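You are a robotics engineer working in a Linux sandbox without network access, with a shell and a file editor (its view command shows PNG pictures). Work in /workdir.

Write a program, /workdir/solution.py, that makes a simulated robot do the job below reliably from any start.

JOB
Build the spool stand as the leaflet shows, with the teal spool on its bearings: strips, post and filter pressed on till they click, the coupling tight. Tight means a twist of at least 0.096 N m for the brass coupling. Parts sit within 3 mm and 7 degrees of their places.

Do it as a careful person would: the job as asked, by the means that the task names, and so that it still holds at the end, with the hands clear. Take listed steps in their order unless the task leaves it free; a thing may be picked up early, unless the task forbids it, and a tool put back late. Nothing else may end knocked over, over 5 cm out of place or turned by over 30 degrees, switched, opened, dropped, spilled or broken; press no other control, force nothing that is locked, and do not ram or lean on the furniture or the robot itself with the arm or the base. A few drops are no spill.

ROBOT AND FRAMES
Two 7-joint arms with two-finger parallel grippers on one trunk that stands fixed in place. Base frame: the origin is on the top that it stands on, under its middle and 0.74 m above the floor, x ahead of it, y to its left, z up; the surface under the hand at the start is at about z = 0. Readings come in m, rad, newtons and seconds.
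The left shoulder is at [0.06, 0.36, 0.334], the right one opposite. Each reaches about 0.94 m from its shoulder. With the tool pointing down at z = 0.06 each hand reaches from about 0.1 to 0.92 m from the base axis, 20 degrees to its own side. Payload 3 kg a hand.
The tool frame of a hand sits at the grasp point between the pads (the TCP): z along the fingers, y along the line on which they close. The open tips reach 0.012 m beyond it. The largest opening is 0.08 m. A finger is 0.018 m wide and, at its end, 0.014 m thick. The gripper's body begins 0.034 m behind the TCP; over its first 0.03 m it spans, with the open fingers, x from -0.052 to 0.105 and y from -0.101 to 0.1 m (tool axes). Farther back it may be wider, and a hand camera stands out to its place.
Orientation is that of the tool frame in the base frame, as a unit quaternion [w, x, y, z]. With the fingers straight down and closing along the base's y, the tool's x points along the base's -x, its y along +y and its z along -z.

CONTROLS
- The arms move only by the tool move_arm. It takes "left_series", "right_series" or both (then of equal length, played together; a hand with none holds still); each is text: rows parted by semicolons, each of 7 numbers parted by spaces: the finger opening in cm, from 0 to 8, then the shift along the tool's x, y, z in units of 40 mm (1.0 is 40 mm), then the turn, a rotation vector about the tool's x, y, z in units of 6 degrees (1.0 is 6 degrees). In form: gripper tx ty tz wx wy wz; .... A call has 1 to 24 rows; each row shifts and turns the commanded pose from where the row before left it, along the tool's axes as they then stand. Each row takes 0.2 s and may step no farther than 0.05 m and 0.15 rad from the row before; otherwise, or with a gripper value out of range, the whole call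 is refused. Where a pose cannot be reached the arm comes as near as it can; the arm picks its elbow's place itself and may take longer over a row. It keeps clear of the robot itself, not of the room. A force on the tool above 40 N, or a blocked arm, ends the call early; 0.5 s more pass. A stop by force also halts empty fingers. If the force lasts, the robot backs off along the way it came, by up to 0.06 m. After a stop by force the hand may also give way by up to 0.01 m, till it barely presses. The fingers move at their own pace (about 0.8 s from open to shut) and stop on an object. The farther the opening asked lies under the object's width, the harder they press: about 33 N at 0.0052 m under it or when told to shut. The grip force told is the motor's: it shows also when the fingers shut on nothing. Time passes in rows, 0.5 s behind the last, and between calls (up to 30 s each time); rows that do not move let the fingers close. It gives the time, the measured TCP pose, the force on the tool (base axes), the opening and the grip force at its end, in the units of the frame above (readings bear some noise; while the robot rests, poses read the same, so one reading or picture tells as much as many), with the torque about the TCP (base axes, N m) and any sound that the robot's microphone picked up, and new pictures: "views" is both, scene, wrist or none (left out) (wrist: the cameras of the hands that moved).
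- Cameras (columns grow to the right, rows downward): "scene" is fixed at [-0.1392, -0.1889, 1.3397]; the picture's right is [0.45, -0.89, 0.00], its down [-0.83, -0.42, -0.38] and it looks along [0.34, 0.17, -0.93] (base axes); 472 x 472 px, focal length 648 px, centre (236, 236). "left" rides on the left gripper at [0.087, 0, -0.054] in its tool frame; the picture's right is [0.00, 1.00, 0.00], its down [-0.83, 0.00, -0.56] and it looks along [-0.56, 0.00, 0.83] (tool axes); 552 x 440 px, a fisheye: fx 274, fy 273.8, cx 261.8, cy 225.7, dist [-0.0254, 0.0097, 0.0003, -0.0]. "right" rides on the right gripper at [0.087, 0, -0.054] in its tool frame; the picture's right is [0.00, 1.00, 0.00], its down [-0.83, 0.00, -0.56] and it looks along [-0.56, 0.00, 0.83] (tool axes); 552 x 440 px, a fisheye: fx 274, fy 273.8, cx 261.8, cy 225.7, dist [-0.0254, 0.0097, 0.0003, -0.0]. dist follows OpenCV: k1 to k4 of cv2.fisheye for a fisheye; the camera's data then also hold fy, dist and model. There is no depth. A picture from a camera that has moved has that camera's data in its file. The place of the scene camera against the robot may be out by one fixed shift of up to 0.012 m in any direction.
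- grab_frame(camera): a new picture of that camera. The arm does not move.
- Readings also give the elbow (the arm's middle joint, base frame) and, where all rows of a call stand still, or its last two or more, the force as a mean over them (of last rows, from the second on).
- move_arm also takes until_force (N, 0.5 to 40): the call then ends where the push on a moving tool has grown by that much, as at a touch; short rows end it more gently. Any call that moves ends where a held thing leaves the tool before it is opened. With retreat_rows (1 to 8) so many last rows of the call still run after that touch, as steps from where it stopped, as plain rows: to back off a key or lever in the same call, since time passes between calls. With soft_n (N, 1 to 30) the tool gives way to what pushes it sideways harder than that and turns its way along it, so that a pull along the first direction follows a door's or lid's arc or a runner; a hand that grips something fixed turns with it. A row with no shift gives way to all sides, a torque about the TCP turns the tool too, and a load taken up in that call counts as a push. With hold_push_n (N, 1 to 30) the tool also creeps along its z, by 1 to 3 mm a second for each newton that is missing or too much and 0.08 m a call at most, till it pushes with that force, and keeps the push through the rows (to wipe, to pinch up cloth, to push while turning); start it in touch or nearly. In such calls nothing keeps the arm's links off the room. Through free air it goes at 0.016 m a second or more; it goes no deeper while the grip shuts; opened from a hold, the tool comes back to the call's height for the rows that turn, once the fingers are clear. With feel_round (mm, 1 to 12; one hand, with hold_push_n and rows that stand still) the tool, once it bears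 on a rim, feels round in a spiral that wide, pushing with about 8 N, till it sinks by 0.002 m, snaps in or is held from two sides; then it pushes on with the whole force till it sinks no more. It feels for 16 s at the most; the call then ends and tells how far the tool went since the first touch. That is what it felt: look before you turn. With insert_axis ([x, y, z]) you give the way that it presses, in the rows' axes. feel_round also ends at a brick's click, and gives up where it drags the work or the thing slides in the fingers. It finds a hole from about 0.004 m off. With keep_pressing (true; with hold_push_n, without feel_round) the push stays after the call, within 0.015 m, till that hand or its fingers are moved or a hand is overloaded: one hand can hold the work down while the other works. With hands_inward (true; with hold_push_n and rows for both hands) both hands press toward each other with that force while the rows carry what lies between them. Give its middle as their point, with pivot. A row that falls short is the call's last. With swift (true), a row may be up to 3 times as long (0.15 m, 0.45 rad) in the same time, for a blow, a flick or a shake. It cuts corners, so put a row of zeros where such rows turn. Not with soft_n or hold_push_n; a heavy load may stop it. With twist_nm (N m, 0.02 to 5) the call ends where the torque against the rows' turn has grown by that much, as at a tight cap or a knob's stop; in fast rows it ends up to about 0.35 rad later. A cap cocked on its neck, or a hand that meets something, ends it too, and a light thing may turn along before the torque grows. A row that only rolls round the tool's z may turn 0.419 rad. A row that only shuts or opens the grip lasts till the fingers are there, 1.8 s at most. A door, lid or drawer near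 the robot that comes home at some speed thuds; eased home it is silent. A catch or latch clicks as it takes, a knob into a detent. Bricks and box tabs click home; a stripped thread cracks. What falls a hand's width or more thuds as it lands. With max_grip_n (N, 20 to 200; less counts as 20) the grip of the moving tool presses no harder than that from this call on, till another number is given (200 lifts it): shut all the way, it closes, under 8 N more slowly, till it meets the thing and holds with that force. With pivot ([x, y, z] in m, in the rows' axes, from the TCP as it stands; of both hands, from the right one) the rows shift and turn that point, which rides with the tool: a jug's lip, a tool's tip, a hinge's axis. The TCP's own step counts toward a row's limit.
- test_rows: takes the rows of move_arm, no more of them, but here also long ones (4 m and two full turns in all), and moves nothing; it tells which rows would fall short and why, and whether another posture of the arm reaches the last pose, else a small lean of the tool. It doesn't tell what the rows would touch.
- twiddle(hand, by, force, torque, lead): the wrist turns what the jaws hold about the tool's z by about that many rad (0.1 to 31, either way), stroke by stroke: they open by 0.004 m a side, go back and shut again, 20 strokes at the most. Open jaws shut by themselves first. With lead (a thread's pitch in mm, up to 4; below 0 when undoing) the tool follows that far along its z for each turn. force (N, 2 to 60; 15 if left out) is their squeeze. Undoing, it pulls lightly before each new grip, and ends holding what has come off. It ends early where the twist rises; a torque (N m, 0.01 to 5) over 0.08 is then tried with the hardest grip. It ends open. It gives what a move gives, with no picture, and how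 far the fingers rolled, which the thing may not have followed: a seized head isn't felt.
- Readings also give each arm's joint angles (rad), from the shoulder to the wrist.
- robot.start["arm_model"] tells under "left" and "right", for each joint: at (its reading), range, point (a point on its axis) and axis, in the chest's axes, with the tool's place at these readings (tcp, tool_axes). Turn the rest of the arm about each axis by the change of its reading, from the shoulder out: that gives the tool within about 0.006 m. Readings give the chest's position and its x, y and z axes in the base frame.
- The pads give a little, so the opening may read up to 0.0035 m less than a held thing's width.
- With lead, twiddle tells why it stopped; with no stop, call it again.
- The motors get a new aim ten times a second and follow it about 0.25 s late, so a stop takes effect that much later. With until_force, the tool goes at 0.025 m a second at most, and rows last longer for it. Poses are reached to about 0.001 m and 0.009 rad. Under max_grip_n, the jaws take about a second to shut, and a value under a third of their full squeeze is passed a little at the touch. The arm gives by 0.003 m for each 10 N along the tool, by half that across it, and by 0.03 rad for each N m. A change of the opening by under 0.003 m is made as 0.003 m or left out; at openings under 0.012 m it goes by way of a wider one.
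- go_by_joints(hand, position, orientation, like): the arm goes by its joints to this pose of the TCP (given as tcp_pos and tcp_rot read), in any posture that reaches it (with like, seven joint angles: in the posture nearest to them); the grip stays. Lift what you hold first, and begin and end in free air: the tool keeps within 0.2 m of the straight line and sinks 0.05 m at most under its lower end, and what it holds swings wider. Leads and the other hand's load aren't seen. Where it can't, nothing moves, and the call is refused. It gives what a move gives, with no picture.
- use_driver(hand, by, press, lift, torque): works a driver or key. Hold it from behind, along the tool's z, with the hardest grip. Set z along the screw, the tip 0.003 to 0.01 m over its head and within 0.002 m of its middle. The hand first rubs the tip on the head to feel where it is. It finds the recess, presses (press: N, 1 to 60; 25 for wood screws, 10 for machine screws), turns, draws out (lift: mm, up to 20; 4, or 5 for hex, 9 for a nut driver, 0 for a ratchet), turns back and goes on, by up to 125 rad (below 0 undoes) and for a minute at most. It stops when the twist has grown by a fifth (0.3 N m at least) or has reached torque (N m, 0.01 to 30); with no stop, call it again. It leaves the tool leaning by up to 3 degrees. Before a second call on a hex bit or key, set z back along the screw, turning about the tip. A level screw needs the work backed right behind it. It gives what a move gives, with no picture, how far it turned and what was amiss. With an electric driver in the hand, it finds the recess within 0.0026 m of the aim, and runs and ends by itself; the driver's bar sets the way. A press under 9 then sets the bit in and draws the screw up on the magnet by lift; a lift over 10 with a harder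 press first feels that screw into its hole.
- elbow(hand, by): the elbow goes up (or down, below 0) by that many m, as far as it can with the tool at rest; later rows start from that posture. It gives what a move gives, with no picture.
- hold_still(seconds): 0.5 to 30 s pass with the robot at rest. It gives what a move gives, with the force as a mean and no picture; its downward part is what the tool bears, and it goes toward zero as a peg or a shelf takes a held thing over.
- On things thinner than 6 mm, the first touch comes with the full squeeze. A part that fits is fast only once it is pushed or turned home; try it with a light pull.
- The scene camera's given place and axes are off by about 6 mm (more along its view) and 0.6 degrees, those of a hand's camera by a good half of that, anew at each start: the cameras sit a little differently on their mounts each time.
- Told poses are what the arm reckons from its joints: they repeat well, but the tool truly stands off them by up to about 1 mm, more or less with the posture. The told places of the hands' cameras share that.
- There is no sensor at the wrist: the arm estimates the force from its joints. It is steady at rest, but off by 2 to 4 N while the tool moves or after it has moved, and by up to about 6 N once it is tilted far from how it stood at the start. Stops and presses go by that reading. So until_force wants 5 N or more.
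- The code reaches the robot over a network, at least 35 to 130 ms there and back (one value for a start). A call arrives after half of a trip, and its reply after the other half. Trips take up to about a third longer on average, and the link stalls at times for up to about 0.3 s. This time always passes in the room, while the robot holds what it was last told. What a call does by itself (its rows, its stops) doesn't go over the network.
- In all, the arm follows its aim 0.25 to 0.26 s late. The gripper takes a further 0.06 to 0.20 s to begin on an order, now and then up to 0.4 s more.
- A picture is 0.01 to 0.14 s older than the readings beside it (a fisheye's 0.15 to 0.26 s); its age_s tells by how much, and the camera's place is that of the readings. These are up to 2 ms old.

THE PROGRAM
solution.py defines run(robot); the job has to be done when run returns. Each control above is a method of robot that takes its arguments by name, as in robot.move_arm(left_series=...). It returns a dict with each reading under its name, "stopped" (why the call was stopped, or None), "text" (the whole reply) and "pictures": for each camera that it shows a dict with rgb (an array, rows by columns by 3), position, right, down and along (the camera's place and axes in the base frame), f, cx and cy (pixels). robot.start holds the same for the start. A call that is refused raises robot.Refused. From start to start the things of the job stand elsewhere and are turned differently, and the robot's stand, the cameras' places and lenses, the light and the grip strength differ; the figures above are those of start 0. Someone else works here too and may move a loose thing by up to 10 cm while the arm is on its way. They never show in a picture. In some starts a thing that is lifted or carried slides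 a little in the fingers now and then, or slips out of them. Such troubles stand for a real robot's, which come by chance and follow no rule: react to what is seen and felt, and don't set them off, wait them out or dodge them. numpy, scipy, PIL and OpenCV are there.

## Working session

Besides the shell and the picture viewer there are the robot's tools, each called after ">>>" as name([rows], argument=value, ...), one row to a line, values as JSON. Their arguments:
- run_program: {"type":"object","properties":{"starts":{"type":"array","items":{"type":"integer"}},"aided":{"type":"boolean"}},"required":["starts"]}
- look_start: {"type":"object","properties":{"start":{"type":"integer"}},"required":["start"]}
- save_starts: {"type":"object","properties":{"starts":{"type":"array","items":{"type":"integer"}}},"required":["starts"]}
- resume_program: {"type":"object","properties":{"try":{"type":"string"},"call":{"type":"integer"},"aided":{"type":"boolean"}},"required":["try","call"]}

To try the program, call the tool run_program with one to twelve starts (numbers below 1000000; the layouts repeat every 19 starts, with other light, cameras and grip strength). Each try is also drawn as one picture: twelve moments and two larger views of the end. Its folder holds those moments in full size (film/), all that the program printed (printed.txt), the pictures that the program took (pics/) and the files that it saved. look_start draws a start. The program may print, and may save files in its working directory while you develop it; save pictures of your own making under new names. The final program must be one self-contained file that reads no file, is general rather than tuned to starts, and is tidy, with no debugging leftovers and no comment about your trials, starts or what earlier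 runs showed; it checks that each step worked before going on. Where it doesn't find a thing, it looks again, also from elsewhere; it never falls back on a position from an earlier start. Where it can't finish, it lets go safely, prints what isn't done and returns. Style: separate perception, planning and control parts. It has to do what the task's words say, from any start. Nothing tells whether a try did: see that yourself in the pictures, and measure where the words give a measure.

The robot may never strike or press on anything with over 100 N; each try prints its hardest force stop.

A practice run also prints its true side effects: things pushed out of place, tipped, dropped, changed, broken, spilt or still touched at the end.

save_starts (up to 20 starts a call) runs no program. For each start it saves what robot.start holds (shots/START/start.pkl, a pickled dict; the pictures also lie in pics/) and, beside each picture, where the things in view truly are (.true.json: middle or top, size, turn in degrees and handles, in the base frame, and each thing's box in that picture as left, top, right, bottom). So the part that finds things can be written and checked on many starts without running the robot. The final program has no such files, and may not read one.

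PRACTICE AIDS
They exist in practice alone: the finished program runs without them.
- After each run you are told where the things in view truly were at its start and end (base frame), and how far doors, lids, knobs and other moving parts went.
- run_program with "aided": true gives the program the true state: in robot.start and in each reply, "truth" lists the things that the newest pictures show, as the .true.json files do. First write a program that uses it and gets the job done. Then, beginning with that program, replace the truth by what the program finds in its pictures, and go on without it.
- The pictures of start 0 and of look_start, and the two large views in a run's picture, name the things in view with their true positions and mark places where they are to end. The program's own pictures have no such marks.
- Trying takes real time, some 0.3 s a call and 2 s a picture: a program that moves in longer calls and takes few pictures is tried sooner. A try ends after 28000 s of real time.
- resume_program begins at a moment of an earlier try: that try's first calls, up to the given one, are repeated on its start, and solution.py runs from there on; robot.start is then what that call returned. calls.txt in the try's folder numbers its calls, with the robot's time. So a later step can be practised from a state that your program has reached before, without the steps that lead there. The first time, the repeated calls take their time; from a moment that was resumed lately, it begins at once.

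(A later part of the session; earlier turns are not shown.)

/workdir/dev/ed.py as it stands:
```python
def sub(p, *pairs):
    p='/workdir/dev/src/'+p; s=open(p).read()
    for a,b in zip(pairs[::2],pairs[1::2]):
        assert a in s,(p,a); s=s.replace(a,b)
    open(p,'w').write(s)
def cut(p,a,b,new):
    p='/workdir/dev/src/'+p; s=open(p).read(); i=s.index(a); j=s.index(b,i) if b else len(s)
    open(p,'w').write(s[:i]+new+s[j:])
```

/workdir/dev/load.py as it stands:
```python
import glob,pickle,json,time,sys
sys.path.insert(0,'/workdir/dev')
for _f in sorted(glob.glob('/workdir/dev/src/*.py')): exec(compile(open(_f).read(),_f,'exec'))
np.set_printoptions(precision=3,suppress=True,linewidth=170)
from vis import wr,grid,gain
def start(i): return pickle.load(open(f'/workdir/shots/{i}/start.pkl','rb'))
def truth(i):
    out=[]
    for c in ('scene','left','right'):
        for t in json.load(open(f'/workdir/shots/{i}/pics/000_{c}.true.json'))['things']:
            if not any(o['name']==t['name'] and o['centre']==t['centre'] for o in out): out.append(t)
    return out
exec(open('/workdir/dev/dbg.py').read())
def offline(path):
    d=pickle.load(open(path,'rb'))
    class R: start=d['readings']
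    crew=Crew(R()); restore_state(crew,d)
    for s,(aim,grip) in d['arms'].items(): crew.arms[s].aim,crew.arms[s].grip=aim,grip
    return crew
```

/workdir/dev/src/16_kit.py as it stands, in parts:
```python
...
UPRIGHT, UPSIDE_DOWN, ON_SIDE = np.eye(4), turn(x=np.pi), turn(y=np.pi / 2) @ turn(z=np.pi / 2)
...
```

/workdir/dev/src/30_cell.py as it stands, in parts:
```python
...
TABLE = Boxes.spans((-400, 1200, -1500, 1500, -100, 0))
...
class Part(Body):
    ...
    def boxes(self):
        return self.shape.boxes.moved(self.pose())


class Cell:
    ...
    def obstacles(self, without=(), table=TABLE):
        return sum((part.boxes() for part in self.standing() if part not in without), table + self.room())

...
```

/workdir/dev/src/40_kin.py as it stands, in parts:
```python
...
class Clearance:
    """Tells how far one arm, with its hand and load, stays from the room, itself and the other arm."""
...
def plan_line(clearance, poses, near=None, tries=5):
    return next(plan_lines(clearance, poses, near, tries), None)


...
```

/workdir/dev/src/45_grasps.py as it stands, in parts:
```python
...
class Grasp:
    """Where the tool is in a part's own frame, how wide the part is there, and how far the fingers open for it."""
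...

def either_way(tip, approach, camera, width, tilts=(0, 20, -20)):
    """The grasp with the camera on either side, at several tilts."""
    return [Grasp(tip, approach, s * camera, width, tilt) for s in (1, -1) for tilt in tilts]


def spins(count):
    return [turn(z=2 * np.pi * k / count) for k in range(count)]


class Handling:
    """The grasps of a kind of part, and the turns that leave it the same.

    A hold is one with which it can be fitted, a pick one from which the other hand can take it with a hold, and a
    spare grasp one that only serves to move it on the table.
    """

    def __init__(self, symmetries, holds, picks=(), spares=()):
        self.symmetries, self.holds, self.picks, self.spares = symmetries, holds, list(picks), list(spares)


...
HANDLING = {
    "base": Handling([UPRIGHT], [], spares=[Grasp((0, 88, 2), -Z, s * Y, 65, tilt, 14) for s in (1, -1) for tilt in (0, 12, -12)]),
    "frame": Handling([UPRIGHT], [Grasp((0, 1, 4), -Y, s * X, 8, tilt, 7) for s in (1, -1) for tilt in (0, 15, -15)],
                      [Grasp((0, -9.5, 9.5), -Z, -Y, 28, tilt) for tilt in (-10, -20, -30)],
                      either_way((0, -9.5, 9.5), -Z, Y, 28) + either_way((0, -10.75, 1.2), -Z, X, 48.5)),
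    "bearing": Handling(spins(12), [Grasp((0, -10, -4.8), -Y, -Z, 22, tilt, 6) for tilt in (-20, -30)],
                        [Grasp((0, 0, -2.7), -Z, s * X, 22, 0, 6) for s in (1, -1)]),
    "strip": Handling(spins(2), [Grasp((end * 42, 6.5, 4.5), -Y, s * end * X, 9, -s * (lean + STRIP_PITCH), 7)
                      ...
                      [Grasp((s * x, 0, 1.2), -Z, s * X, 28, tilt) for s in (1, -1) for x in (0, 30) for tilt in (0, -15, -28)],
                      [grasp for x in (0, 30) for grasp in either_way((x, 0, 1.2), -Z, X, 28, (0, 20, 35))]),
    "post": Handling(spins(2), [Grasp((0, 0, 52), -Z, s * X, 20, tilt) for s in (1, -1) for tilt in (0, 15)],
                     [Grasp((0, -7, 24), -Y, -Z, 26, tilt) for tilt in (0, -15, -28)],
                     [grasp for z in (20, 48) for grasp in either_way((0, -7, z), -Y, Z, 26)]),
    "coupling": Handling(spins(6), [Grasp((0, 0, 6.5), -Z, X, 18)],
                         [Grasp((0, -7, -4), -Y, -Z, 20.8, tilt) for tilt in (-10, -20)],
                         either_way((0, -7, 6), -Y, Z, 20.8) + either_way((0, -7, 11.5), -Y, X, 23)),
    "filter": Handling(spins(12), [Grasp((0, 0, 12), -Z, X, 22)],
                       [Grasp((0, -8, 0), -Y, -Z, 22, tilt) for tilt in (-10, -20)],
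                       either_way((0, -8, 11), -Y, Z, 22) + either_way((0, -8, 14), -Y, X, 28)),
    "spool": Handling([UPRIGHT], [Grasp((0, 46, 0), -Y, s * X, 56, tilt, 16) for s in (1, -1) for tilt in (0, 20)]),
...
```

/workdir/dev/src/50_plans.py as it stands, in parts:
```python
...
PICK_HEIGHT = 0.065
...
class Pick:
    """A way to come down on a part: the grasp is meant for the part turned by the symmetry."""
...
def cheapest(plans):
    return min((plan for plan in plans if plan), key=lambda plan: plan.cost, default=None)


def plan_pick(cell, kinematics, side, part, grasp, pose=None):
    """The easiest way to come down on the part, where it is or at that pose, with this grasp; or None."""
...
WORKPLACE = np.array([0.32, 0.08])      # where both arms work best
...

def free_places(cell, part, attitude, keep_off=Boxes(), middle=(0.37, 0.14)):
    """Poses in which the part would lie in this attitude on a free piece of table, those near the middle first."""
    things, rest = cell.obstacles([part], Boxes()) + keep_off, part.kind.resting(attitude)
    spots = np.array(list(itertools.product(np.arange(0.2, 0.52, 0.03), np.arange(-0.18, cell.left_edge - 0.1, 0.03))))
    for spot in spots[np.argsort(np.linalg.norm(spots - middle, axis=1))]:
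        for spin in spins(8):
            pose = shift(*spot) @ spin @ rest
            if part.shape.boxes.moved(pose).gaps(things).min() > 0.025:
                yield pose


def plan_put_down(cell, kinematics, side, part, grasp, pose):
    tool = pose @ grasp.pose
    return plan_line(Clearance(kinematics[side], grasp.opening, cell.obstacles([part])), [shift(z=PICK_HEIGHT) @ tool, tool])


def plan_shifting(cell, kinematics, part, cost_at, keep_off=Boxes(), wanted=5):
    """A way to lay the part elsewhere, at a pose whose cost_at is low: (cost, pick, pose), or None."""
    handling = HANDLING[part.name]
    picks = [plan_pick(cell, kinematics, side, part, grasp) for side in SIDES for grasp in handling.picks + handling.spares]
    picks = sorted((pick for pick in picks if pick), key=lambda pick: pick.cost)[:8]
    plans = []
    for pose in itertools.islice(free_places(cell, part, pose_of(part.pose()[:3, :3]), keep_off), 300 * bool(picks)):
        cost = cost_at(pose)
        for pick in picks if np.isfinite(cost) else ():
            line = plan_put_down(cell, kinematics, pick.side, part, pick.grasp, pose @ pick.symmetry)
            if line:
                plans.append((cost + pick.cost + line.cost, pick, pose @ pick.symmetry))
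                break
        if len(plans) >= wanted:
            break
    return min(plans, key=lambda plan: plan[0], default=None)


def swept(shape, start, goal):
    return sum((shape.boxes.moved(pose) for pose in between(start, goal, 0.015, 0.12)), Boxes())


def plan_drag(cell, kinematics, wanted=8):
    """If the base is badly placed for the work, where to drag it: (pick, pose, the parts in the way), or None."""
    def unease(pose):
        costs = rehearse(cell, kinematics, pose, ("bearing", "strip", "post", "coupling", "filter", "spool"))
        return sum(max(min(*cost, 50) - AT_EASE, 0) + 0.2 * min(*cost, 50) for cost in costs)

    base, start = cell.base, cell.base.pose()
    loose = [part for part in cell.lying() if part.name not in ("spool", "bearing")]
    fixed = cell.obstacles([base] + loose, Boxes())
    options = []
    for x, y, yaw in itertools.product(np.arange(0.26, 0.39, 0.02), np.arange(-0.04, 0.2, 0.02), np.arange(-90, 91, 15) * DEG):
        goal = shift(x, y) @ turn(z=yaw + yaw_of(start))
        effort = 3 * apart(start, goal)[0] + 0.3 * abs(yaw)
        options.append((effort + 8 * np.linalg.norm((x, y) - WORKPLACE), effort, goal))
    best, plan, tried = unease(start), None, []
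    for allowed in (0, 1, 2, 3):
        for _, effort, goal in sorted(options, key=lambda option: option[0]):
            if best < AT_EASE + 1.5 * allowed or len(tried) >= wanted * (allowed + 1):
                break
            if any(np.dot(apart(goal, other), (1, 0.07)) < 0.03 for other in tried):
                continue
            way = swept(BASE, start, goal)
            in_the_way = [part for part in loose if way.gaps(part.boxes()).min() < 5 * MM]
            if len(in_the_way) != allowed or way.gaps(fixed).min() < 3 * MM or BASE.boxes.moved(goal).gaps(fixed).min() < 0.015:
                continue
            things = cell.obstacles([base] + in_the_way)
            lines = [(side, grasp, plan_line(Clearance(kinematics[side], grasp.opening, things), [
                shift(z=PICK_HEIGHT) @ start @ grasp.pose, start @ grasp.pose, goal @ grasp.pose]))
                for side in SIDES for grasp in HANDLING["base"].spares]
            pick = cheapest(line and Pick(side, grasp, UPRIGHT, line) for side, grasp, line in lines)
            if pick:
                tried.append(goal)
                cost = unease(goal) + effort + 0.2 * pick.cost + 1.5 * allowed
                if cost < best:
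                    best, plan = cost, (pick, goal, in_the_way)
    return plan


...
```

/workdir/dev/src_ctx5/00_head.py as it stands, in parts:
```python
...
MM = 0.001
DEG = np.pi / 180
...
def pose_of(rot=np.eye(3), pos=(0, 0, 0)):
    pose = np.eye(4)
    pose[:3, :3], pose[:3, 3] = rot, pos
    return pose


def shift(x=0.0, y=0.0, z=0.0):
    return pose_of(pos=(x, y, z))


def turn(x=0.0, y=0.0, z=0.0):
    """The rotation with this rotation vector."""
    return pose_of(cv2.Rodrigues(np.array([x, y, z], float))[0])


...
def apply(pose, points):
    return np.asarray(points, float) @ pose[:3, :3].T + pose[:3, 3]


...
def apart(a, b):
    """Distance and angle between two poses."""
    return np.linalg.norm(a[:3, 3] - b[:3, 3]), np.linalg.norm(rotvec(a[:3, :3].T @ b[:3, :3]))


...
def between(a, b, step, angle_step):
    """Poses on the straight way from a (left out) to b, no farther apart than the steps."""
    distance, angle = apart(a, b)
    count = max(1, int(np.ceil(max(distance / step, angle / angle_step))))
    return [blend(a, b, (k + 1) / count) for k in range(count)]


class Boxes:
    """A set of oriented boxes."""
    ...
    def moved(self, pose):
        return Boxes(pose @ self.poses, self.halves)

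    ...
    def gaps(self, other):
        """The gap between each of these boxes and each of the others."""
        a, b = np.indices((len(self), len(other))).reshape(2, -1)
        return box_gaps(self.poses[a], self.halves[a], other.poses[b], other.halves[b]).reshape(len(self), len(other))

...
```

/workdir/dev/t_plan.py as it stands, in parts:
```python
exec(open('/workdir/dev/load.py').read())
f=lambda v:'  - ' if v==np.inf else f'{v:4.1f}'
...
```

View /workdir/tmp/a.png

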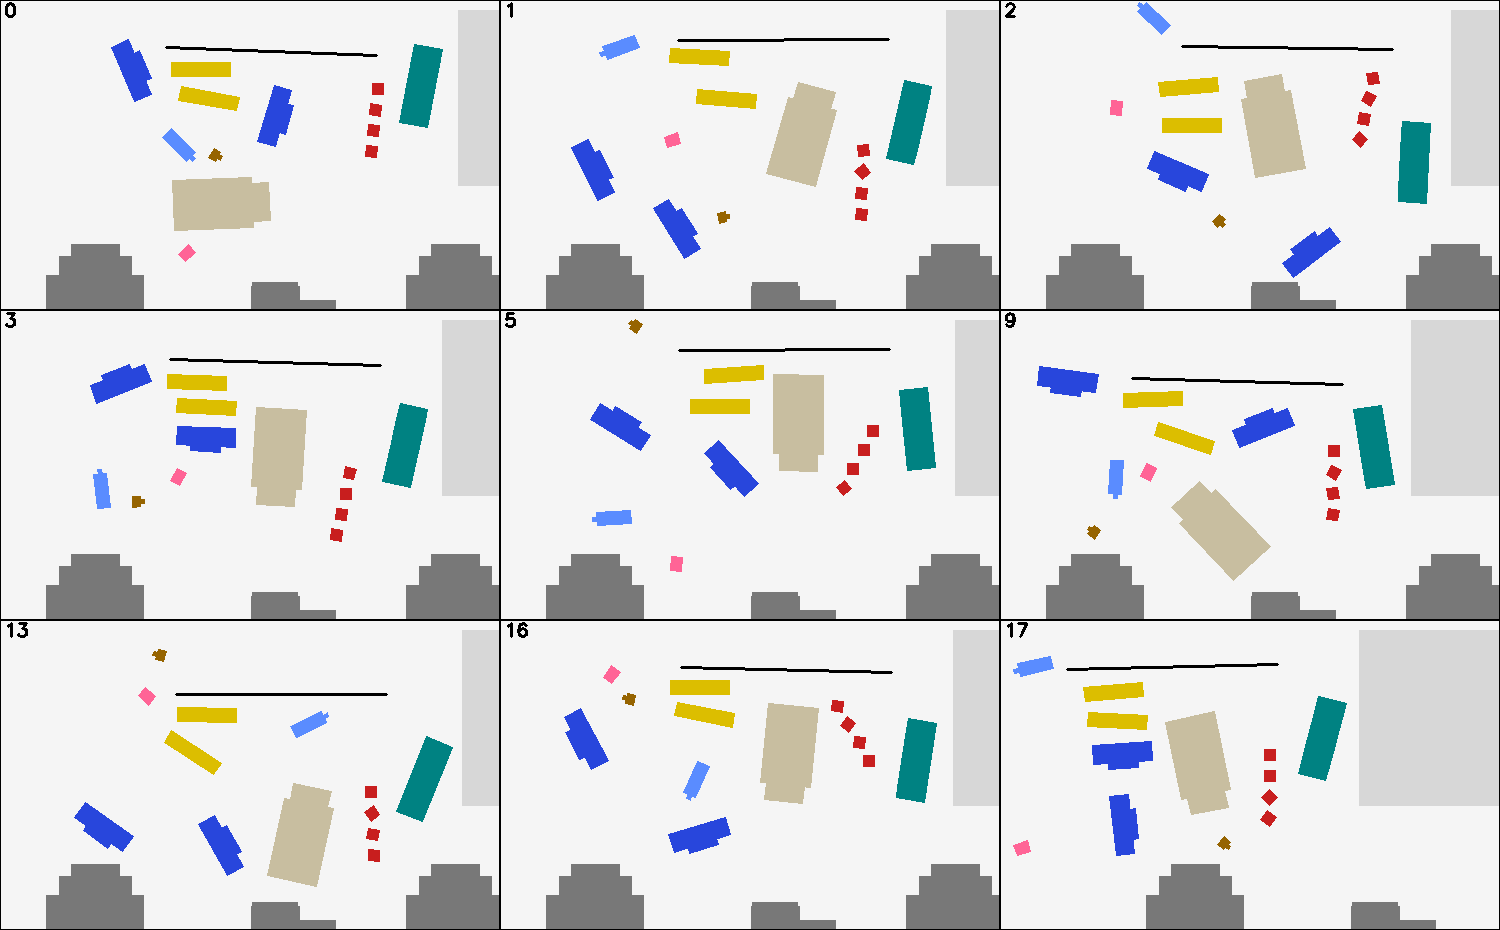

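```bash
cd /workdir; export OMP_NUM_THREADS=1 OPENBLAS_NUM_THREADS=1; cat dev/ed.py; cat > /tmp/e.py <<'E'
import sys; sys.path.insert(0,'/workdir/dev')
from ed import *
cut('45_grasps.py','def either_way','def spins','''def either_way(tip, approach, camera, width, tilts=(0, 20, -20), skews=(0,)):
    """The grasp with the camera on either side, at several tilts, and turned by several angles about the approach."""
    grasps = []
    for s, tilt, skew in itertools.product((1, -1), tilts, np.multiply(skews, DEG)):
        across = (width + 20 * abs(np.sin(skew))) / np.cos(skew)
        grasps.append(Grasp(tip, approach, apply(turn(*approach * skew), s * camera), width, tilt, across - width + 8))
    return grasps


''')
sub('45_grasps.py','''    A hold is one with which it can be fitted, a pick one from which the other hand can take it with a hold, and a
    spare grasp one that only serves to move it on the table.
    """

    def __init__(self, symmetries, holds, picks=(), spares=()):
        self.symmetries, self.holds, self.picks, self.spares = symmetries, holds, list(picks), list(spares)
''','''    A hold is one with which it can be fitted, and a pick one from which the other hand can take it with a hold.
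    A spare grasp only serves to lift it to another place, and a slide to move it there on the table.
    """

    def __init__(self, symmetries, holds, picks=(), spares=(), slides=()):
        self.symmetries, self.holds = symmetries, holds
        self.picks, self.spares, self.slides = list(picks), list(spares), list(slides)
''',
'spares=[Grasp((0, 88, 2)','slides=[Grasp((0, 88, 2)',
'either_way((0, -9.5, 9.5), -Z, Y, 28) + either_way((0, -10.75, 1.2), -Z, X, 48.5))','either_way((0, -9.5, 9.5), -Z, Y, 28, skews=(0, 20, -20)) + either_way((0, -10.75, 1.2), -Z, X, 48.5))',
'[Grasp((0, 0, -2.7), -Z, s * X, 22, 0, 6) for s in (1, -1)])','[Grasp((0, 0, -2.7), -Z, s * X, 22, tilt, 6) for s in (1, -1) for tilt in (0, -12, -24)],\n                        either_way((0, 0, -2.7), -Z, X, 22, (20, 35)))',
'[grasp for x in (0, 30) for grasp in either_way((x, 0, 1.2), -Z, X, 28, (0, 20, 35))])','[grasp for x in (0, 30) for grasp in either_way((x, 0, 1.2), -Z, X, 28, (0, 20, 35))],\n                      [Grasp((0, 0, 9), -Z, Y, 0, tilt, 50) for tilt in (0, -15, 15)])',
'either_way((0, -7, z), -Y, Z, 26)]','either_way((0, -7, z), -Y, Z, 26, skews=(0, 20, -20, 40, -40))]',
'either_way((0, -7, 6), -Y, Z, 20.8) + either_way((0, -7, 11.5), -Y, X, 23)','either_way((0, -7, 7), -Y, Z, 20.8, skews=(0, 20, -20)) + either_way((0, -7, 11.5), -Y, X, 23)',
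'either_way((0, -8, 11), -Y, Z, 22) + either_way((0, -8, 14), -Y, X, 28)','either_way((0, -8, 11), -Y, Z, 22, skews=(0, 20, -20)) + either_way((0, -8, 14), -Y, X, 28)')
cut('50_plans.py','def plan_shifting','def plan_drag','''def swept(shape, start, goal):
    return sum((shape.boxes.moved(pose) for pose in between(start, goal, 0.015, 0.12)), Boxes())


def plan_slide(kinematics, things, part, goal):
    """The easiest pick whose line goes on to slide the part over the table to the goal; or None."""
    handling, plans = HANDLING[part.name], []
    for side, grasp, symmetry in itertools.product(SIDES, handling.slides, handling.symmetries):
        start, end = part.pose() @ symmetry @ grasp.pose, goal @ symmetry @ grasp.pose
        line = plan_line(Clearance(kinematics[side], grasp.opening, things), [shift(z=PICK_HEIGHT) @ start, start, end])
        plans.append(line and Pick(side, grasp, symmetry, line))
    return cheapest(plans)


def plan_shifting(cell, kinematics, part, cost_at, keep_off=Boxes(), wanted=5):
    """A way to bring the part elsewhere, to a pose whose cost_at is low: (cost, pick, pose), or None."""
    handling, start = HANDLING[part.name], part.pose()
    picks = [plan_pick(cell, kinematics, side, part, grasp) for side in SIDES for grasp in handling.picks + handling.spares]
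    picks = sorted((pick for pick in picks if pick), key=lambda pick: pick.cost)[:8]
    things, plans = cell.obstacles([part], Boxes()), []

    def lift_to(pose):
        for pick in picks:
            line = plan_put_down(cell, kinematics, pick.side, part, pick.grasp, pose @ pick.symmetry)
            if line:
                return pick.cost + line.cost, pick
        return None

    def slide_to(pose):
        pick = plan_slide(kinematics, things + TABLE, part, pose)
        return pick and (pick.cost + 10 * apart(start, pose)[0], pick)

    for pose in itertools.islice(free_places(cell, part, pose_of(start[:3, :3]), keep_off, WORKPLACE if picks else start[:2, 3]), 400):
        if picks or handling.slides and apart(start, pose)[1] < 1.6 and swept(part.shape, start, pose).gaps(things).min() > 3 * MM:
            cost = cost_at(pose)
            way = np.isfinite(cost) and (lift_to if picks else slide_to)(pose)
            plans += [(cost + way[0], way[1], pose)] if way else []
        if len(plans) >= wanted:
            break
    return min(plans, key=lambda plan: plan[0], default=None)


''')
sub('50_plans.py','''            things = cell.obstacles([base] + in_the_way)
            lines = [(side, grasp, plan_line(Clearance(kinematics[side], grasp.opening, things), [
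                shift(z=PICK_HEIGHT) @ start @ grasp.pose, start @ grasp.pose, goal @ grasp.pose]))
                for side in SIDES for grasp in HANDLING["base"].spares]
            pick = cheapest(line and Pick(side, grasp, UPRIGHT, line) for side, grasp, line in lines)
''','''            pick = plan_slide(kinematics, cell.obstacles([base] + in_the_way), base, goal)
''','keep_off=Boxes(), middle=(0.37, 0.14))','keep_off=Boxes(), middle=WORKPLACE)')
E
python3 /tmp/e.py; (python3 dev/t_plan.py 0 1 2 3 4 5 6 7 8 > /tmp/a.txt 2>&1 & python3 dev/t_plan.py 9 10 11 12 13 14 15 16 17 18 > /tmp/b.txt 2>&1; wait); cat /tmp/a.txt /tmp/b.txt
```

```text
def sub(p, *pairs):
    p='/workdir/dev/src/'+p; s=open(p).read()
    for a,b in zip(pairs[::2],pairs[1::2]):
        assert a in s,(p,a); s=s.replace(a,b)
    open(p,'w').write(s)
def cut(p,a,b,new):
    p='/workdir/dev/src/'+p; s=open(p).read(); i=s.index(a); j=s.index(b,i) if b else len(s)
    open(p,'w').write(s[:i]+new+s[j:])
 0 drag r0.1 99mm 15deg [] 7s | fr0.4 fr0.6 be1.6 be5.6 be0.8 be0.8 st1.5 st-(sh1.7) po0.2 co2.0 fi-(sh1.0) sp0.3 17s
 1 drag l0.1 142mm 60deg [] 7s | fr0.3 fr0.4 be1.4 be2.0 be0.8 be0.8 st-(sh1.5) st-(sh1.6) po0.9 co-(sh1.5) fi-(sh0.6) sp0.3 22s
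 2 3s | fr0.6 fr2.0 be0.8 be0.7 be1.1 be0.9 st0.7 st0.8 po-(sh1.0) co1.0 fi0.5 sp0.4 11s
 3 3s | fr0.1 fr0.6 be0.9 be1.1 be1.1 be1.1 st0.7 st-(sh1.1) po0.7 co0.6 fi1.9 sp0.2 16s
 4 drag l0.1 134mm 75deg [] 6s | fr0.2 fr0.9 be1.1 be1.5 be0.8 be0.8 st0.7 st0.7 po0.2 co1.6 fi2.2 sp0.1 17s
 5 3s | fr0.1 fr1.1 be0.9 be0.8 be0.9 be1.2 st0.8 st-(sh1.4) po0.3 co-(sh0.7) fi0.6 sp0.2 10s
 6 3s | fr0.3 fr0.6 be1.0 be0.9 be0.8 be0.9 st0.7 st-(sh1.4) po0.2 co1.1 fi0.8 sp0.3 11s
 7 drag l0.2 81mm 0deg [] 5s | fr0.2 fr1.8 be0.7 be0.7 be1.6 be1.6 st0.6 st-(sh1.1) po0.4 co0.8 fi-(sh1.2) sp0.2 12s
 8 3s | fr-(sh0.6) fr-(sh1.1) be0.8 be0.8 be0.8 be0.9 st1.0 st1.0 po0.2 co-(sh1.6) fi0.7 sp0.2 12s
 9 drag r0.2 84mm 75deg [] 26s | fr0.6 fr0.6 be0.8 be0.8 be3.0 be2.1 st1.3 st-(sh2.3) po0.3 co-(sh1.1) fi2.3 sp0.3 35s
10 drag r0.1 120mm 0deg [] 5s | fr0.2 fr0.7 be0.7 be0.7 be1.4 be1.5 st0.8 st-(sh1.8) po0.3 co1.5 fi1.4 sp0.2 14s
11 drag l0.1 47mm 0deg [] 5s | fr0.2 fr0.7 be0.7 be0.7 be3.8 be1.3 st0.9 st-(sh1.8) po0.3 co-(sh0.9) fi0.6 sp0.4 13s
12 3s | fr0.1 fr1.7 be1.0 be1.0 be0.8 be1.0 st1.5 st0.8 po0.5 co-(sh1.5) fi1.0 sp0.2 11s
13 drag l0.1 159mm 30deg [] 7s | fr0.3 fr-(sh0.7) be0.9 be1.2 be1.2 be1.5 st0.7 st-(sh1.5) po-(sh0.3) co-(NOSHIFT) fi-(sh0.7) sp0.2 16s
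14 3s | fr0.4 fr3.8 be1.0 be0.9 be0.9 be1.1 st1.0 st1.2 po0.3 co0.7 fi0.5 sp0.2 8s
15 3s | fr0.6 fr0.7 be0.9 be1.0 be1.0 be1.1 st1.6 st-(sh1.6) po0.3 co0.6 fi-(sh1.1) sp0.2 12s
16 3s | fr1.1 fr1.2 be0.9 be0.8 be1.1 be1.2 st0.7 st-(sh1.3) po0.1 co0.9 fi0.7 sp0.2 9s
17 2s | fr1.2 fr2.0 be2.3 be0.9 be1.6 be1.9 st0.6 st-(sh0.6) po-(sh2.3) co-(sh3.5) fi1.4 sp0.2 10s
18 3s | fr0.1 fr0.2 be1.1 be0.9 be0.9 be1.0 st0.8 st-(sh1.2) po0.4 co-(sh1.2) fi0.7 sp0.1 10s
```

```bash
cd /workdir; export OMP_NUM_THREADS=1 OPENBLAS_NUM_THREADS=1; cat > /tmp/e.py <<'E'
import sys; sys.path.insert(0,'/workdir/dev')
from ed import *
sub('45_grasps.py','def either_way(tip, approach, camera, width, tilts=(0, 20, -20), skews=(0,)):','def either_way(tip, approach, camera, width, skew=0, tilts=(0, 20, -20, -28, 45)):',
'at several tilts, and turned by several angles about the approach."""','at several tilts, and turned about the approach by up to skew degrees."""',
'''    for s, tilt, skew in itertools.product((1, -1), tilts, np.multiply(skews, DEG)):
        across = (width + 20 * abs(np.sin(skew))) / np.cos(skew)
        grasps.append(Grasp(tip, approach, apply(turn(*approach * skew), s * camera), width, tilt, across - width + 8))
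''','''    for s, tilt, angle in itertools.product((1, -1), tilts, np.arange(-skew, skew + 1, 12) * DEG):
        across = (width + 20 * abs(np.sin(angle))) / np.cos(angle)
        grasps.append(Grasp(tip, approach, apply(turn(*approach * angle), s * camera), width, tilt, across - width + 8))
''',
'skews=(0, 20, -20, 40, -40)','36','skews=(0, 20, -20)','24','22, (20, 35))','22, tilts=(20, 35))','28, (0, 20, 35))','28, tilts=(0, 20, 35))',
'-Y, X, 23)','-Y, X, 23, 12)','-Y, X, 28)','-Y, X, 28, 12)')
E
python3 /tmp/e.py; (python3 dev/t_plan.py 13 2 > /tmp/a.txt 2>&1 & python3 dev/t_plan.py 17 5 > /tmp/b.txt 2>&1; wait); cat /tmp/a.txt /tmp/b.txt; cat dev/src/60_arm.py dev/src/65_crew.py dev/src/70_skills.py
```

```text
13 drag l0.1 159mm 30deg [] 6s | fr0.3 fr-(sh0.7) be0.9 be1.2 be1.2 be1.5 st0.7 st-(sh1.5) po-(sh0.3) co-(sh1.6) fi-(sh1.1) sp0.2 16s
 2 3s | fr0.6 fr2.0 be0.8 be0.7 be1.1 be0.9 st0.7 st0.8 po-(sh1.1) co1.0 fi0.5 sp0.4 10s
17 2s | fr1.2 fr2.0 be2.3 be0.9 be1.6 be1.9 st0.6 st-(sh0.6) po-(sh2.4) co-(sh3.5) fi1.4 sp0.2 10s
 5 2s | fr0.1 fr1.1 be0.9 be0.8 be0.9 be1.2 st0.8 st-(sh1.4) po0.3 co-(sh0.7) fi0.6 sp0.2 10s
# ======================================================================================
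# Control: moving one arm
# ======================================================================================

class Link:
    """The line to the robot; keeps its latest readings."""

    def __init__(self, robot):
        self.robot = robot
        self.readings = dict(robot.start)

    def call(self, name, **arguments):
        try:
            reply = getattr(self.robot, name)(**arguments)
        except self.robot.Refused as refusal:
            raise Trouble(f"{name} was refused: {refusal}") from None
        self.readings.update(reply)
        return reply


class Arm:
    """One arm: its readings, its grip and its straight and joint moves."""

    def __init__(self, link, side):
        self.link, self.side = link, side
        self.kinematics = Kinematics(side, link.readings)
        self.aim = self.pose            # the commanded pose, as far as it can be told
        self.grip = self.opening        # the opening last commanded

    def reading(self, name):
        return np.array(self.link.readings[f"{self.side}_{name}"])

    @property
    def pose(self):
        return pose_of(Rotation.from_quat(np.roll(self.reading("tcp_rot"), -1)).as_matrix(), self.reading("tcp_pos"))

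    @property
    def joints(self):
        return self.reading("joint angles")

    @property
    def opening(self):
        return float(self.reading("gripper_width"))

    @property
    def force(self):
        return self.reading("wrist_force")

    def play(self, poses, grips=None, **options):
        """Sends the poses as rows; gives the last reply."""
        rows, before = [], self.aim
        for pose, grip in zip(poses, grips or [self.grip] * len(poses)):
            step = inverse(before) @ pose
            numbers = [np.clip(grip * 100, 0, 8), *step[:3, 3] / 0.04, *rotvec(step) / (6 * DEG)]
            rows.append(" ".join(f"{n:.5f}" for n in numbers))
            before, self.grip = pose, grip
        for first in range(0, len(rows), 24):
            reply = self.link.call("move_arm", **{f"{self.side}_series": "; ".join(rows[first:first + 24])}, **options)
            if reply["stopped"]:
                break
        distance, angle = apart(self.pose, before)
        gave_way = reply["stopped"] or "hold_push_n" in options or distance > 12 * MM or angle > 4 * DEG
        self.aim = blend(before, self.pose, 1 if gave_way else 0.4)
        return reply

    def line(self, *goals, step=0.025, rest=0, **options):
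        """Moves straight through the goals, by this step for each row."""
        poses = [p for a, b in zip((self.aim, *goals), goals) for p in between(a, b, step, min(0.12, step * 12))]
        return self.play(poses + [goals[-1]] * rest, **options)

    def reach(self, *goals, **options):
        """A straight move that has to arrive."""
        reply = self.line(*goals, **options)
        distance, angle = apart(self.pose, goals[-1])
        if reply["stopped"] or distance > 5 * MM or angle > 3 * DEG:
            raise Trouble(f"the {self.side} arm ended {distance / MM:.0f} mm short: {reply['stopped']}")

    def creep(self, goal, run):
        """Comes to the goal along the run (a shift in the base frame) in short moves, each of which sharpens the aim."""
        for share in np.linspace(1, 0, 5):
            self.reach(shift(*-share * np.asarray(run)) @ goal, step=0.006)

    def advance(self, vector, step=0.002, **options):
        """Shifts the hand by a vector in the base frame."""
        return self.line(shift(*vector) @ self.aim, step=step, **options)

    def set_grip(self, opening, force=200):
        """Opens or shuts the fingers and waits for them."""
        return self.play([self.aim] * 2, [opening] * 2, max_grip_n=force)

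    def swing(self, path):
        """Goes by the joints through these postures, in short legs; a leg that is refused is done in rows."""
        before = self.joints
        for posture in path:
            legs = int(np.ceil(np.abs((posture - before) / [0.7, 0.6, 0.9, 0.7, 1.2, 1.0, 1.8]).max()))
            for start, joints in itertools.pairwise(np.linspace(before, posture, legs + 1)):
                goal = self.kinematics.tool(joints)
                quaternion = np.roll(Rotation.from_matrix(goal[:3, :3]).as_quat(), 1)
                try:
                    reply = self.link.call("go_by_joints", hand=self.side, position=goal[:3, 3].tolist(),
                                           orientation=quaternion.tolist(), like=joints.tolist())
                except Trouble:
                    self.reach(*self.kinematics.frames(np.linspace(start, joints, 7)[1:])[:, 7])
                    continue
                self.aim = self.pose if reply["stopped"] else goal
                if reply["stopped"]:
                    raise Trouble(f"the {self.side} arm was stopped on its way: {reply['stopped']}")
            before = posture


# ======================================================================================
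# Control: both arms in the cell
# ======================================================================================

CRUISING = 0.19         # the height at which the hands cross the table


class Crew:
    """Both arms and their cameras, with what is known of the cell."""

    def __init__(self, robot):
        self.link = Link(robot)
        self.arms = {side: Arm(self.link, side) for side in SIDES}
        self.kinematics = {side: arm.kinematics for side, arm in self.arms.items()}
        self.lenses = {side: Guess(LENS, (5, 0.6)) for side in SIDES}
        self.cell = Cell({side: arm.pose for side, arm in self.arms.items()})
        self.rng = np.random.default_rng(0)
        self.waiting_postures = {side: waiting_postures(self.kinematics[side], self.rng) for side in SIDES}

    def tools(self, trusted=None):
        """Where the hands are told to be; a fit leaves the trusted one there and takes all else from it."""
        return {side: Guess(arm.pose, (0, 0) if side == trusted else (1.2, 0.15) if trusted else (0.4, 0.08))
                for side, arm in self.arms.items()}

    def look(self, *sides, trusted=None):
        """New views from these hands, taken once the arms have come to rest."""
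        self.link.call("hold_still", seconds=0.5)
        tools, openings = self.tools(trusted), {side: arm.opening for side, arm in self.arms.items()}
        return [View(self.link.call("grab_frame", camera=side)["pictures"][side], side, self.lenses[side], tools, openings)
                for side in sides]

    def clearance(self, side, opening=None, without=(), loaded=True):
        """The clearance of an arm as if the other were not there."""
        part = self.cell.held_by(side)
        load = part.shape.boxes.moved(part.place.pose) if part and loaded else Boxes()
        return Clearance(self.kinematics[side], opening or self.arms[side].opening, self.cell.obstacles(without), load)

    def clearance_now(self, side, **options):
        """The clearance of an arm with the other where it stands."""
        other = OTHER[side]
        return self.clearance(side, **options).beside(self.clearance(other), self.arms[other].joints, with_hand=True)

    def rise(self, side):
        """Lifts a hand that is low straight up, as far as that is free."""
        arm = self.arms[side]
        if arm.pose[2, 3] < CRUISING - 0.03:
            posture = plan_run(self.clearance_now(side), arm.joints, (0, 0, CRUISING - arm.pose[2, 3]))
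            lift = arm.kinematics.tool(posture)[2, 3] - arm.pose[2, 3]
            if lift > 0.01:
                arm.line(shift(z=lift) @ arm.aim, step=0.035)

    def make_way(self, side, postures, wanted=0.07):
        """Takes this arm away from where the other one is going to be in these postures; tells whether it is away."""
        arm, own, other = self.arms[side], self.clearance(side), self.clearance(OTHER[side])
        tests = [own.beside(other, posture) for posture in postures]

        def is_clear(posture):
            return all(test.from_other_arm(posture) > wanted for test in tests)

        if is_clear(arm.joints):
            return True
        self.rise(side)
        now, options = self.clearance_now(side), self.waiting_postures[side]
        for posture in options[np.argsort(arm.kinematics.strain(options) + np.linalg.norm(options - arm.joints, axis=1))]:
            path = is_clear(posture) and now.of(posture)[0] > 0.03 and plan_path(now, arm.joints, posture, self.rng)
            if path:
                arm.swing(path)
                return True
        return False

    def travel(self, side, posture, then=(), make_way=True, run_in=None):
        """Brings an arm to a posture, with room to go on through the tool poses that follow.

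        The last stretch is straight: it comes from that shift away, or else from above.
        """
        arm = self.arms[side]
        goal = arm.kinematics.tool(posture)
        way = [p for a, b in zip((goal, *then), then) for p in between(a, b, 0.03, 0.15)]
        onward = arm.kinematics.follow(posture, way) if way else None
        run_in = (0, 0, max(CRUISING - goal[2, 3], 0)) if run_in is None else run_in
        self.rise(side)
        if make_way:
            before = plan_run(self.clearance(side), posture, run_in)
            ends = [before, posture] + ([] if onward is None else list(onward))
            if not self.make_way(OTHER[side], ends + list(np.linspace(arm.joints, before, 8)[1:-1])):
                self.make_way(OTHER[side], ends, 0.035)
        clearance = self.clearance_now(side)
        path = plan_path(clearance, arm.joints, plan_run(clearance, posture, run_in), self.rng)
        if not path:
            raise Trouble(f"the {side} arm finds no free way")
        arm.swing(path)
        if apart(arm.aim, goal)[0] > 1 * MM:
            arm.reach(goal, step=0.03)

    def go_and_look(self, side, target, distances, slants, penalty=lambda tool: 0, make_way=True):
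        """Takes a camera to where it has the target in sight; tells whether there is such a place."""
        clearance = self.clearance(side) if make_way else self.clearance_now(side)
        posture = plan_look(clearance, viewpoints(target, distances, slants), penalty, self.arms[side].joints)
        if posture is not None:
            self.travel(side, posture, make_way=make_way)
        return posture is not None


def survey(crew):
    """Pictures of the whole table from above, two with each hand."""
    def overhead(side, y):
        crew.arms[side].reach(shift(0.4, y, 0.32) @ DOWN @ turn(y=30 * DEG), step=0.04)
        return crew.look(side)[0]

    left, right = max(0.33, crew.arms["left"].pose[1, 3]), crew.arms["right"].pose[1, 3]
    views = [overhead("right", right - 0.03), overhead("left", max(left - 0.22, right + 0.27)), overhead("left", left)]
    return views + [overhead("right", min(right + 0.18, left - 0.3))]


def calibrate(crew, views):
    """Finds how each camera sits on its hand, by looking at the base from several sides."""
    base = crew.cell.of_kind("base")[0]
    for side in SIDES:
        seen_from = []
        for slants in ((5, 20), (35, 45), (25, 40)):
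            def sameness(tool):
                return sum(3 * max(0, 1.6 - apart(tool, other)[1]) for other in seen_from)

            if crew.go_and_look(side, base.middle(), (0.15, 0.2, 0.27), slants, lambda tool: sameness(tool) + 8 * tool[2, 3]):
                seen_from.append(crew.arms[side].pose)
                views = views + crew.look(side)
    fit(views, [base], crew.cell.parts, (20, 14, 8, 4))
    edges = fit(views, [part for part in crew.cell.parts if part.kind.name in ("base", "frame", "strip")], crew.cell.parts)
    if agreement(edges, base) < 0.7:
        raise Trouble("the pictures of the base do not agree")
    for lens in crew.lenses.values():
        lens.prior, lens.spread = lens.pose, lens.spread * 1e-4
    return views


def take_stock(crew):
    """Finds the room's walls and all parts of the kit."""
    first = crew.look(*SIDES)
    views = survey(crew)
    furnish(crew.cell, views, first)
    for name in ("frame", "strip"):
        loose_parts(crew.cell, KINDS[name], views, 2)
    views = calibrate(crew, views)
    for name, count in (("post", 1), ("bearing", 4), ("filter", 1), ("coupling", 1)):
        loose_parts(crew.cell, KINDS[name], views, count)
    return views


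# ======================================================================================
# Control: picking up, handing over and bringing to a seat
# ======================================================================================

IN_HAND = (2, 0.4, 2, 1.5, 4, 1.5)      # the spread of a thing between the pads


def measure(crew, sides, *bodies, trusted=None, reaches=(9, 5, 2.5, 2)):
    """Takes pictures and fits the bodies to them; gives how well each is borne out."""
    edges = fit(crew.look(*sides, trusted=trusted), bodies, crew.cell.parts, reaches)
    return [agreement(edges, body) for body in bodies]


def grip(crew, side, part, grasp):
    """Shuts the fingers on the part and checks its width."""
    arm = crew.arms[side]
    arm.set_grip(0)
    if abs(arm.opening - grasp.width + 1.5 * MM) > 3.5 * MM:
        raise Trouble(f"the {side} hand shut to {arm.opening / MM:.1f} mm on the {part.kind.name}")


def pick_up(crew, side, part, grasp):
    arm = crew.arms[side]
    clearance = crew.clearance(side, grasp.opening, [part])
    plan = plan_pick(clearance, part.pose(), grasp, HANDLING[part.kind.name].symmetries, arm.joints)
    if not plan:
        raise Trouble(f"the {side} hand cannot get at the {part.kind.name}")
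    _, symmetry, posture = plan
    part.hand_to(None, part.pose() @ symmetry, *LYING)
    arm.set_grip(grasp.opening)
    crew.travel(side, posture, then=[part.pose() @ grasp.pose])
    for height in (PICK_HEIGHT, 0.025):
        arm.reach(shift(z=height) @ part.pose() @ grasp.pose)
        if measure(crew, [side], part.doubt(*LYING), trusted=side)[0] < 0.4:
            raise Trouble(f"the {part.kind.name} is not where it was")
    goal = part.pose() @ grasp.pose
    arm.reach(shift(z=0.025) @ goal, goal, step=0.005, until_force=10)
    grip(crew, side, part, grasp)
    part.hand_to(side, inverse(grasp.pose), *IN_HAND)
    arm.reach(shift(z=0.02) @ goal, step=0.005)
    arm.reach(shift(z=PICK_HEIGHT) @ goal)
    if measure(crew, [side], part)[0] < 0.4:
        raise Trouble(f"the {part.kind.name} is not in the hand")


def hand_over(crew, giver, part, pick, hold):
    taker = OTHER[giver]
    give, take = crew.arms[giver], crew.arms[taker]
    clearances = {giver: crew.clearance(giver), taker: crew.clearance(taker, hold.opening)}
    plan = plan_handover(clearances, giver, pick, hold, np.array([0.36, 0, 0.24]), crew.rng)
    if not plan:
        raise Trouble("there is no room for a hand-over")
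    _, pose, giving, taking = plan
    take.set_grip(hold.opening)
    crew.travel(giver, giving, run_in=(0, 0, 0))
    crew.travel(taker, taking, make_way=False, run_in=-0.08 * (pose @ hold.pose)[:3, 2])
    for distance in (HANDOVER_RUN, 0.028):
        take.reach(part.pose(crew.tools()) @ hold.pose @ shift(z=-distance))
        views = crew.look(*SIDES, trusted=taker)
        if agreement(fit(views, [part.doubt(*IN_HAND)], crew.cell.parts), part) < 0.4:
            raise Trouble(f"the {part.kind.name} is not in the hand")
    goal = part.pose(views[0].tools) @ hold.pose
    take.reach(goal @ shift(z=-0.028), goal, step=0.005, until_force=10)
    grip(crew, taker, part, hold)
    part.hand_to(taker, inverse(hold.pose), *IN_HAND)
    give.set_grip(pick.opening + 4 * MM)
    give.reach(give.aim @ shift(z=-0.02), step=0.005)
    give.reach(give.aim @ shift(z=0.02 - HANDOVER_RUN))
    if measure(crew, SIDES, part, trusted=taker)[0] < 0.4:
        raise Trouble(f"the {part.kind.name} is not in the hand")


def bring(crew, side, part, seat):
    """Takes the held part to the start of its way to the seat."""
    clearance = crew.clearance(side, loaded=False)
    plan = plan_fitting(clearance, seat, inverse(part.place.pose), HANDLING[part.kind.name].symmetries)
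    if not plan:
        raise Trouble(f"the {side} hand cannot bring the {part.kind.name} to its place")
    _, symmetry, posture = plan
    part.hand_to(side, part.place.pose @ inverse(symmetry), *IN_HAND)
    crew.travel(side, posture, then=[seat.at(offset) @ inverse(part.place.pose) for offset in seat.way[1:]])


def fetch(crew, part, seat):
    """Picks the part up and brings it near its seat; gives the side that then holds it, and the grasp."""
    plans = plan_transfers(crew.cell, crew.kinematics, part, seat)
    if not plans:
        raise Trouble(f"there is no way to fetch the {part.kind.name}")
    _, side, pick, hold = plans[0]
    pick_up(crew, side, part, pick)
    hand_over(crew, side, part, pick, hold)
    bring(crew, OTHER[side], part, seat)
    return OTHER[side], hold


def watch(crew, side, target, holder):
    """Takes the free hand to where its camera sees the target from another side than the holder's."""
    own = unit((crew.arms[holder].pose @ LENS)[:3, 3] - target)

    def penalty(tool):
        eye = (tool @ LENS)[:3, 3]
        return 3 * abs(unit(eye - target) @ own) + 12 * np.linalg.norm(eye - target)

    return crew.go_and_look(side, target, (0.15, 0.19, 0.23, 0.28), (45, 55, 65), penalty, make_way=False)
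```

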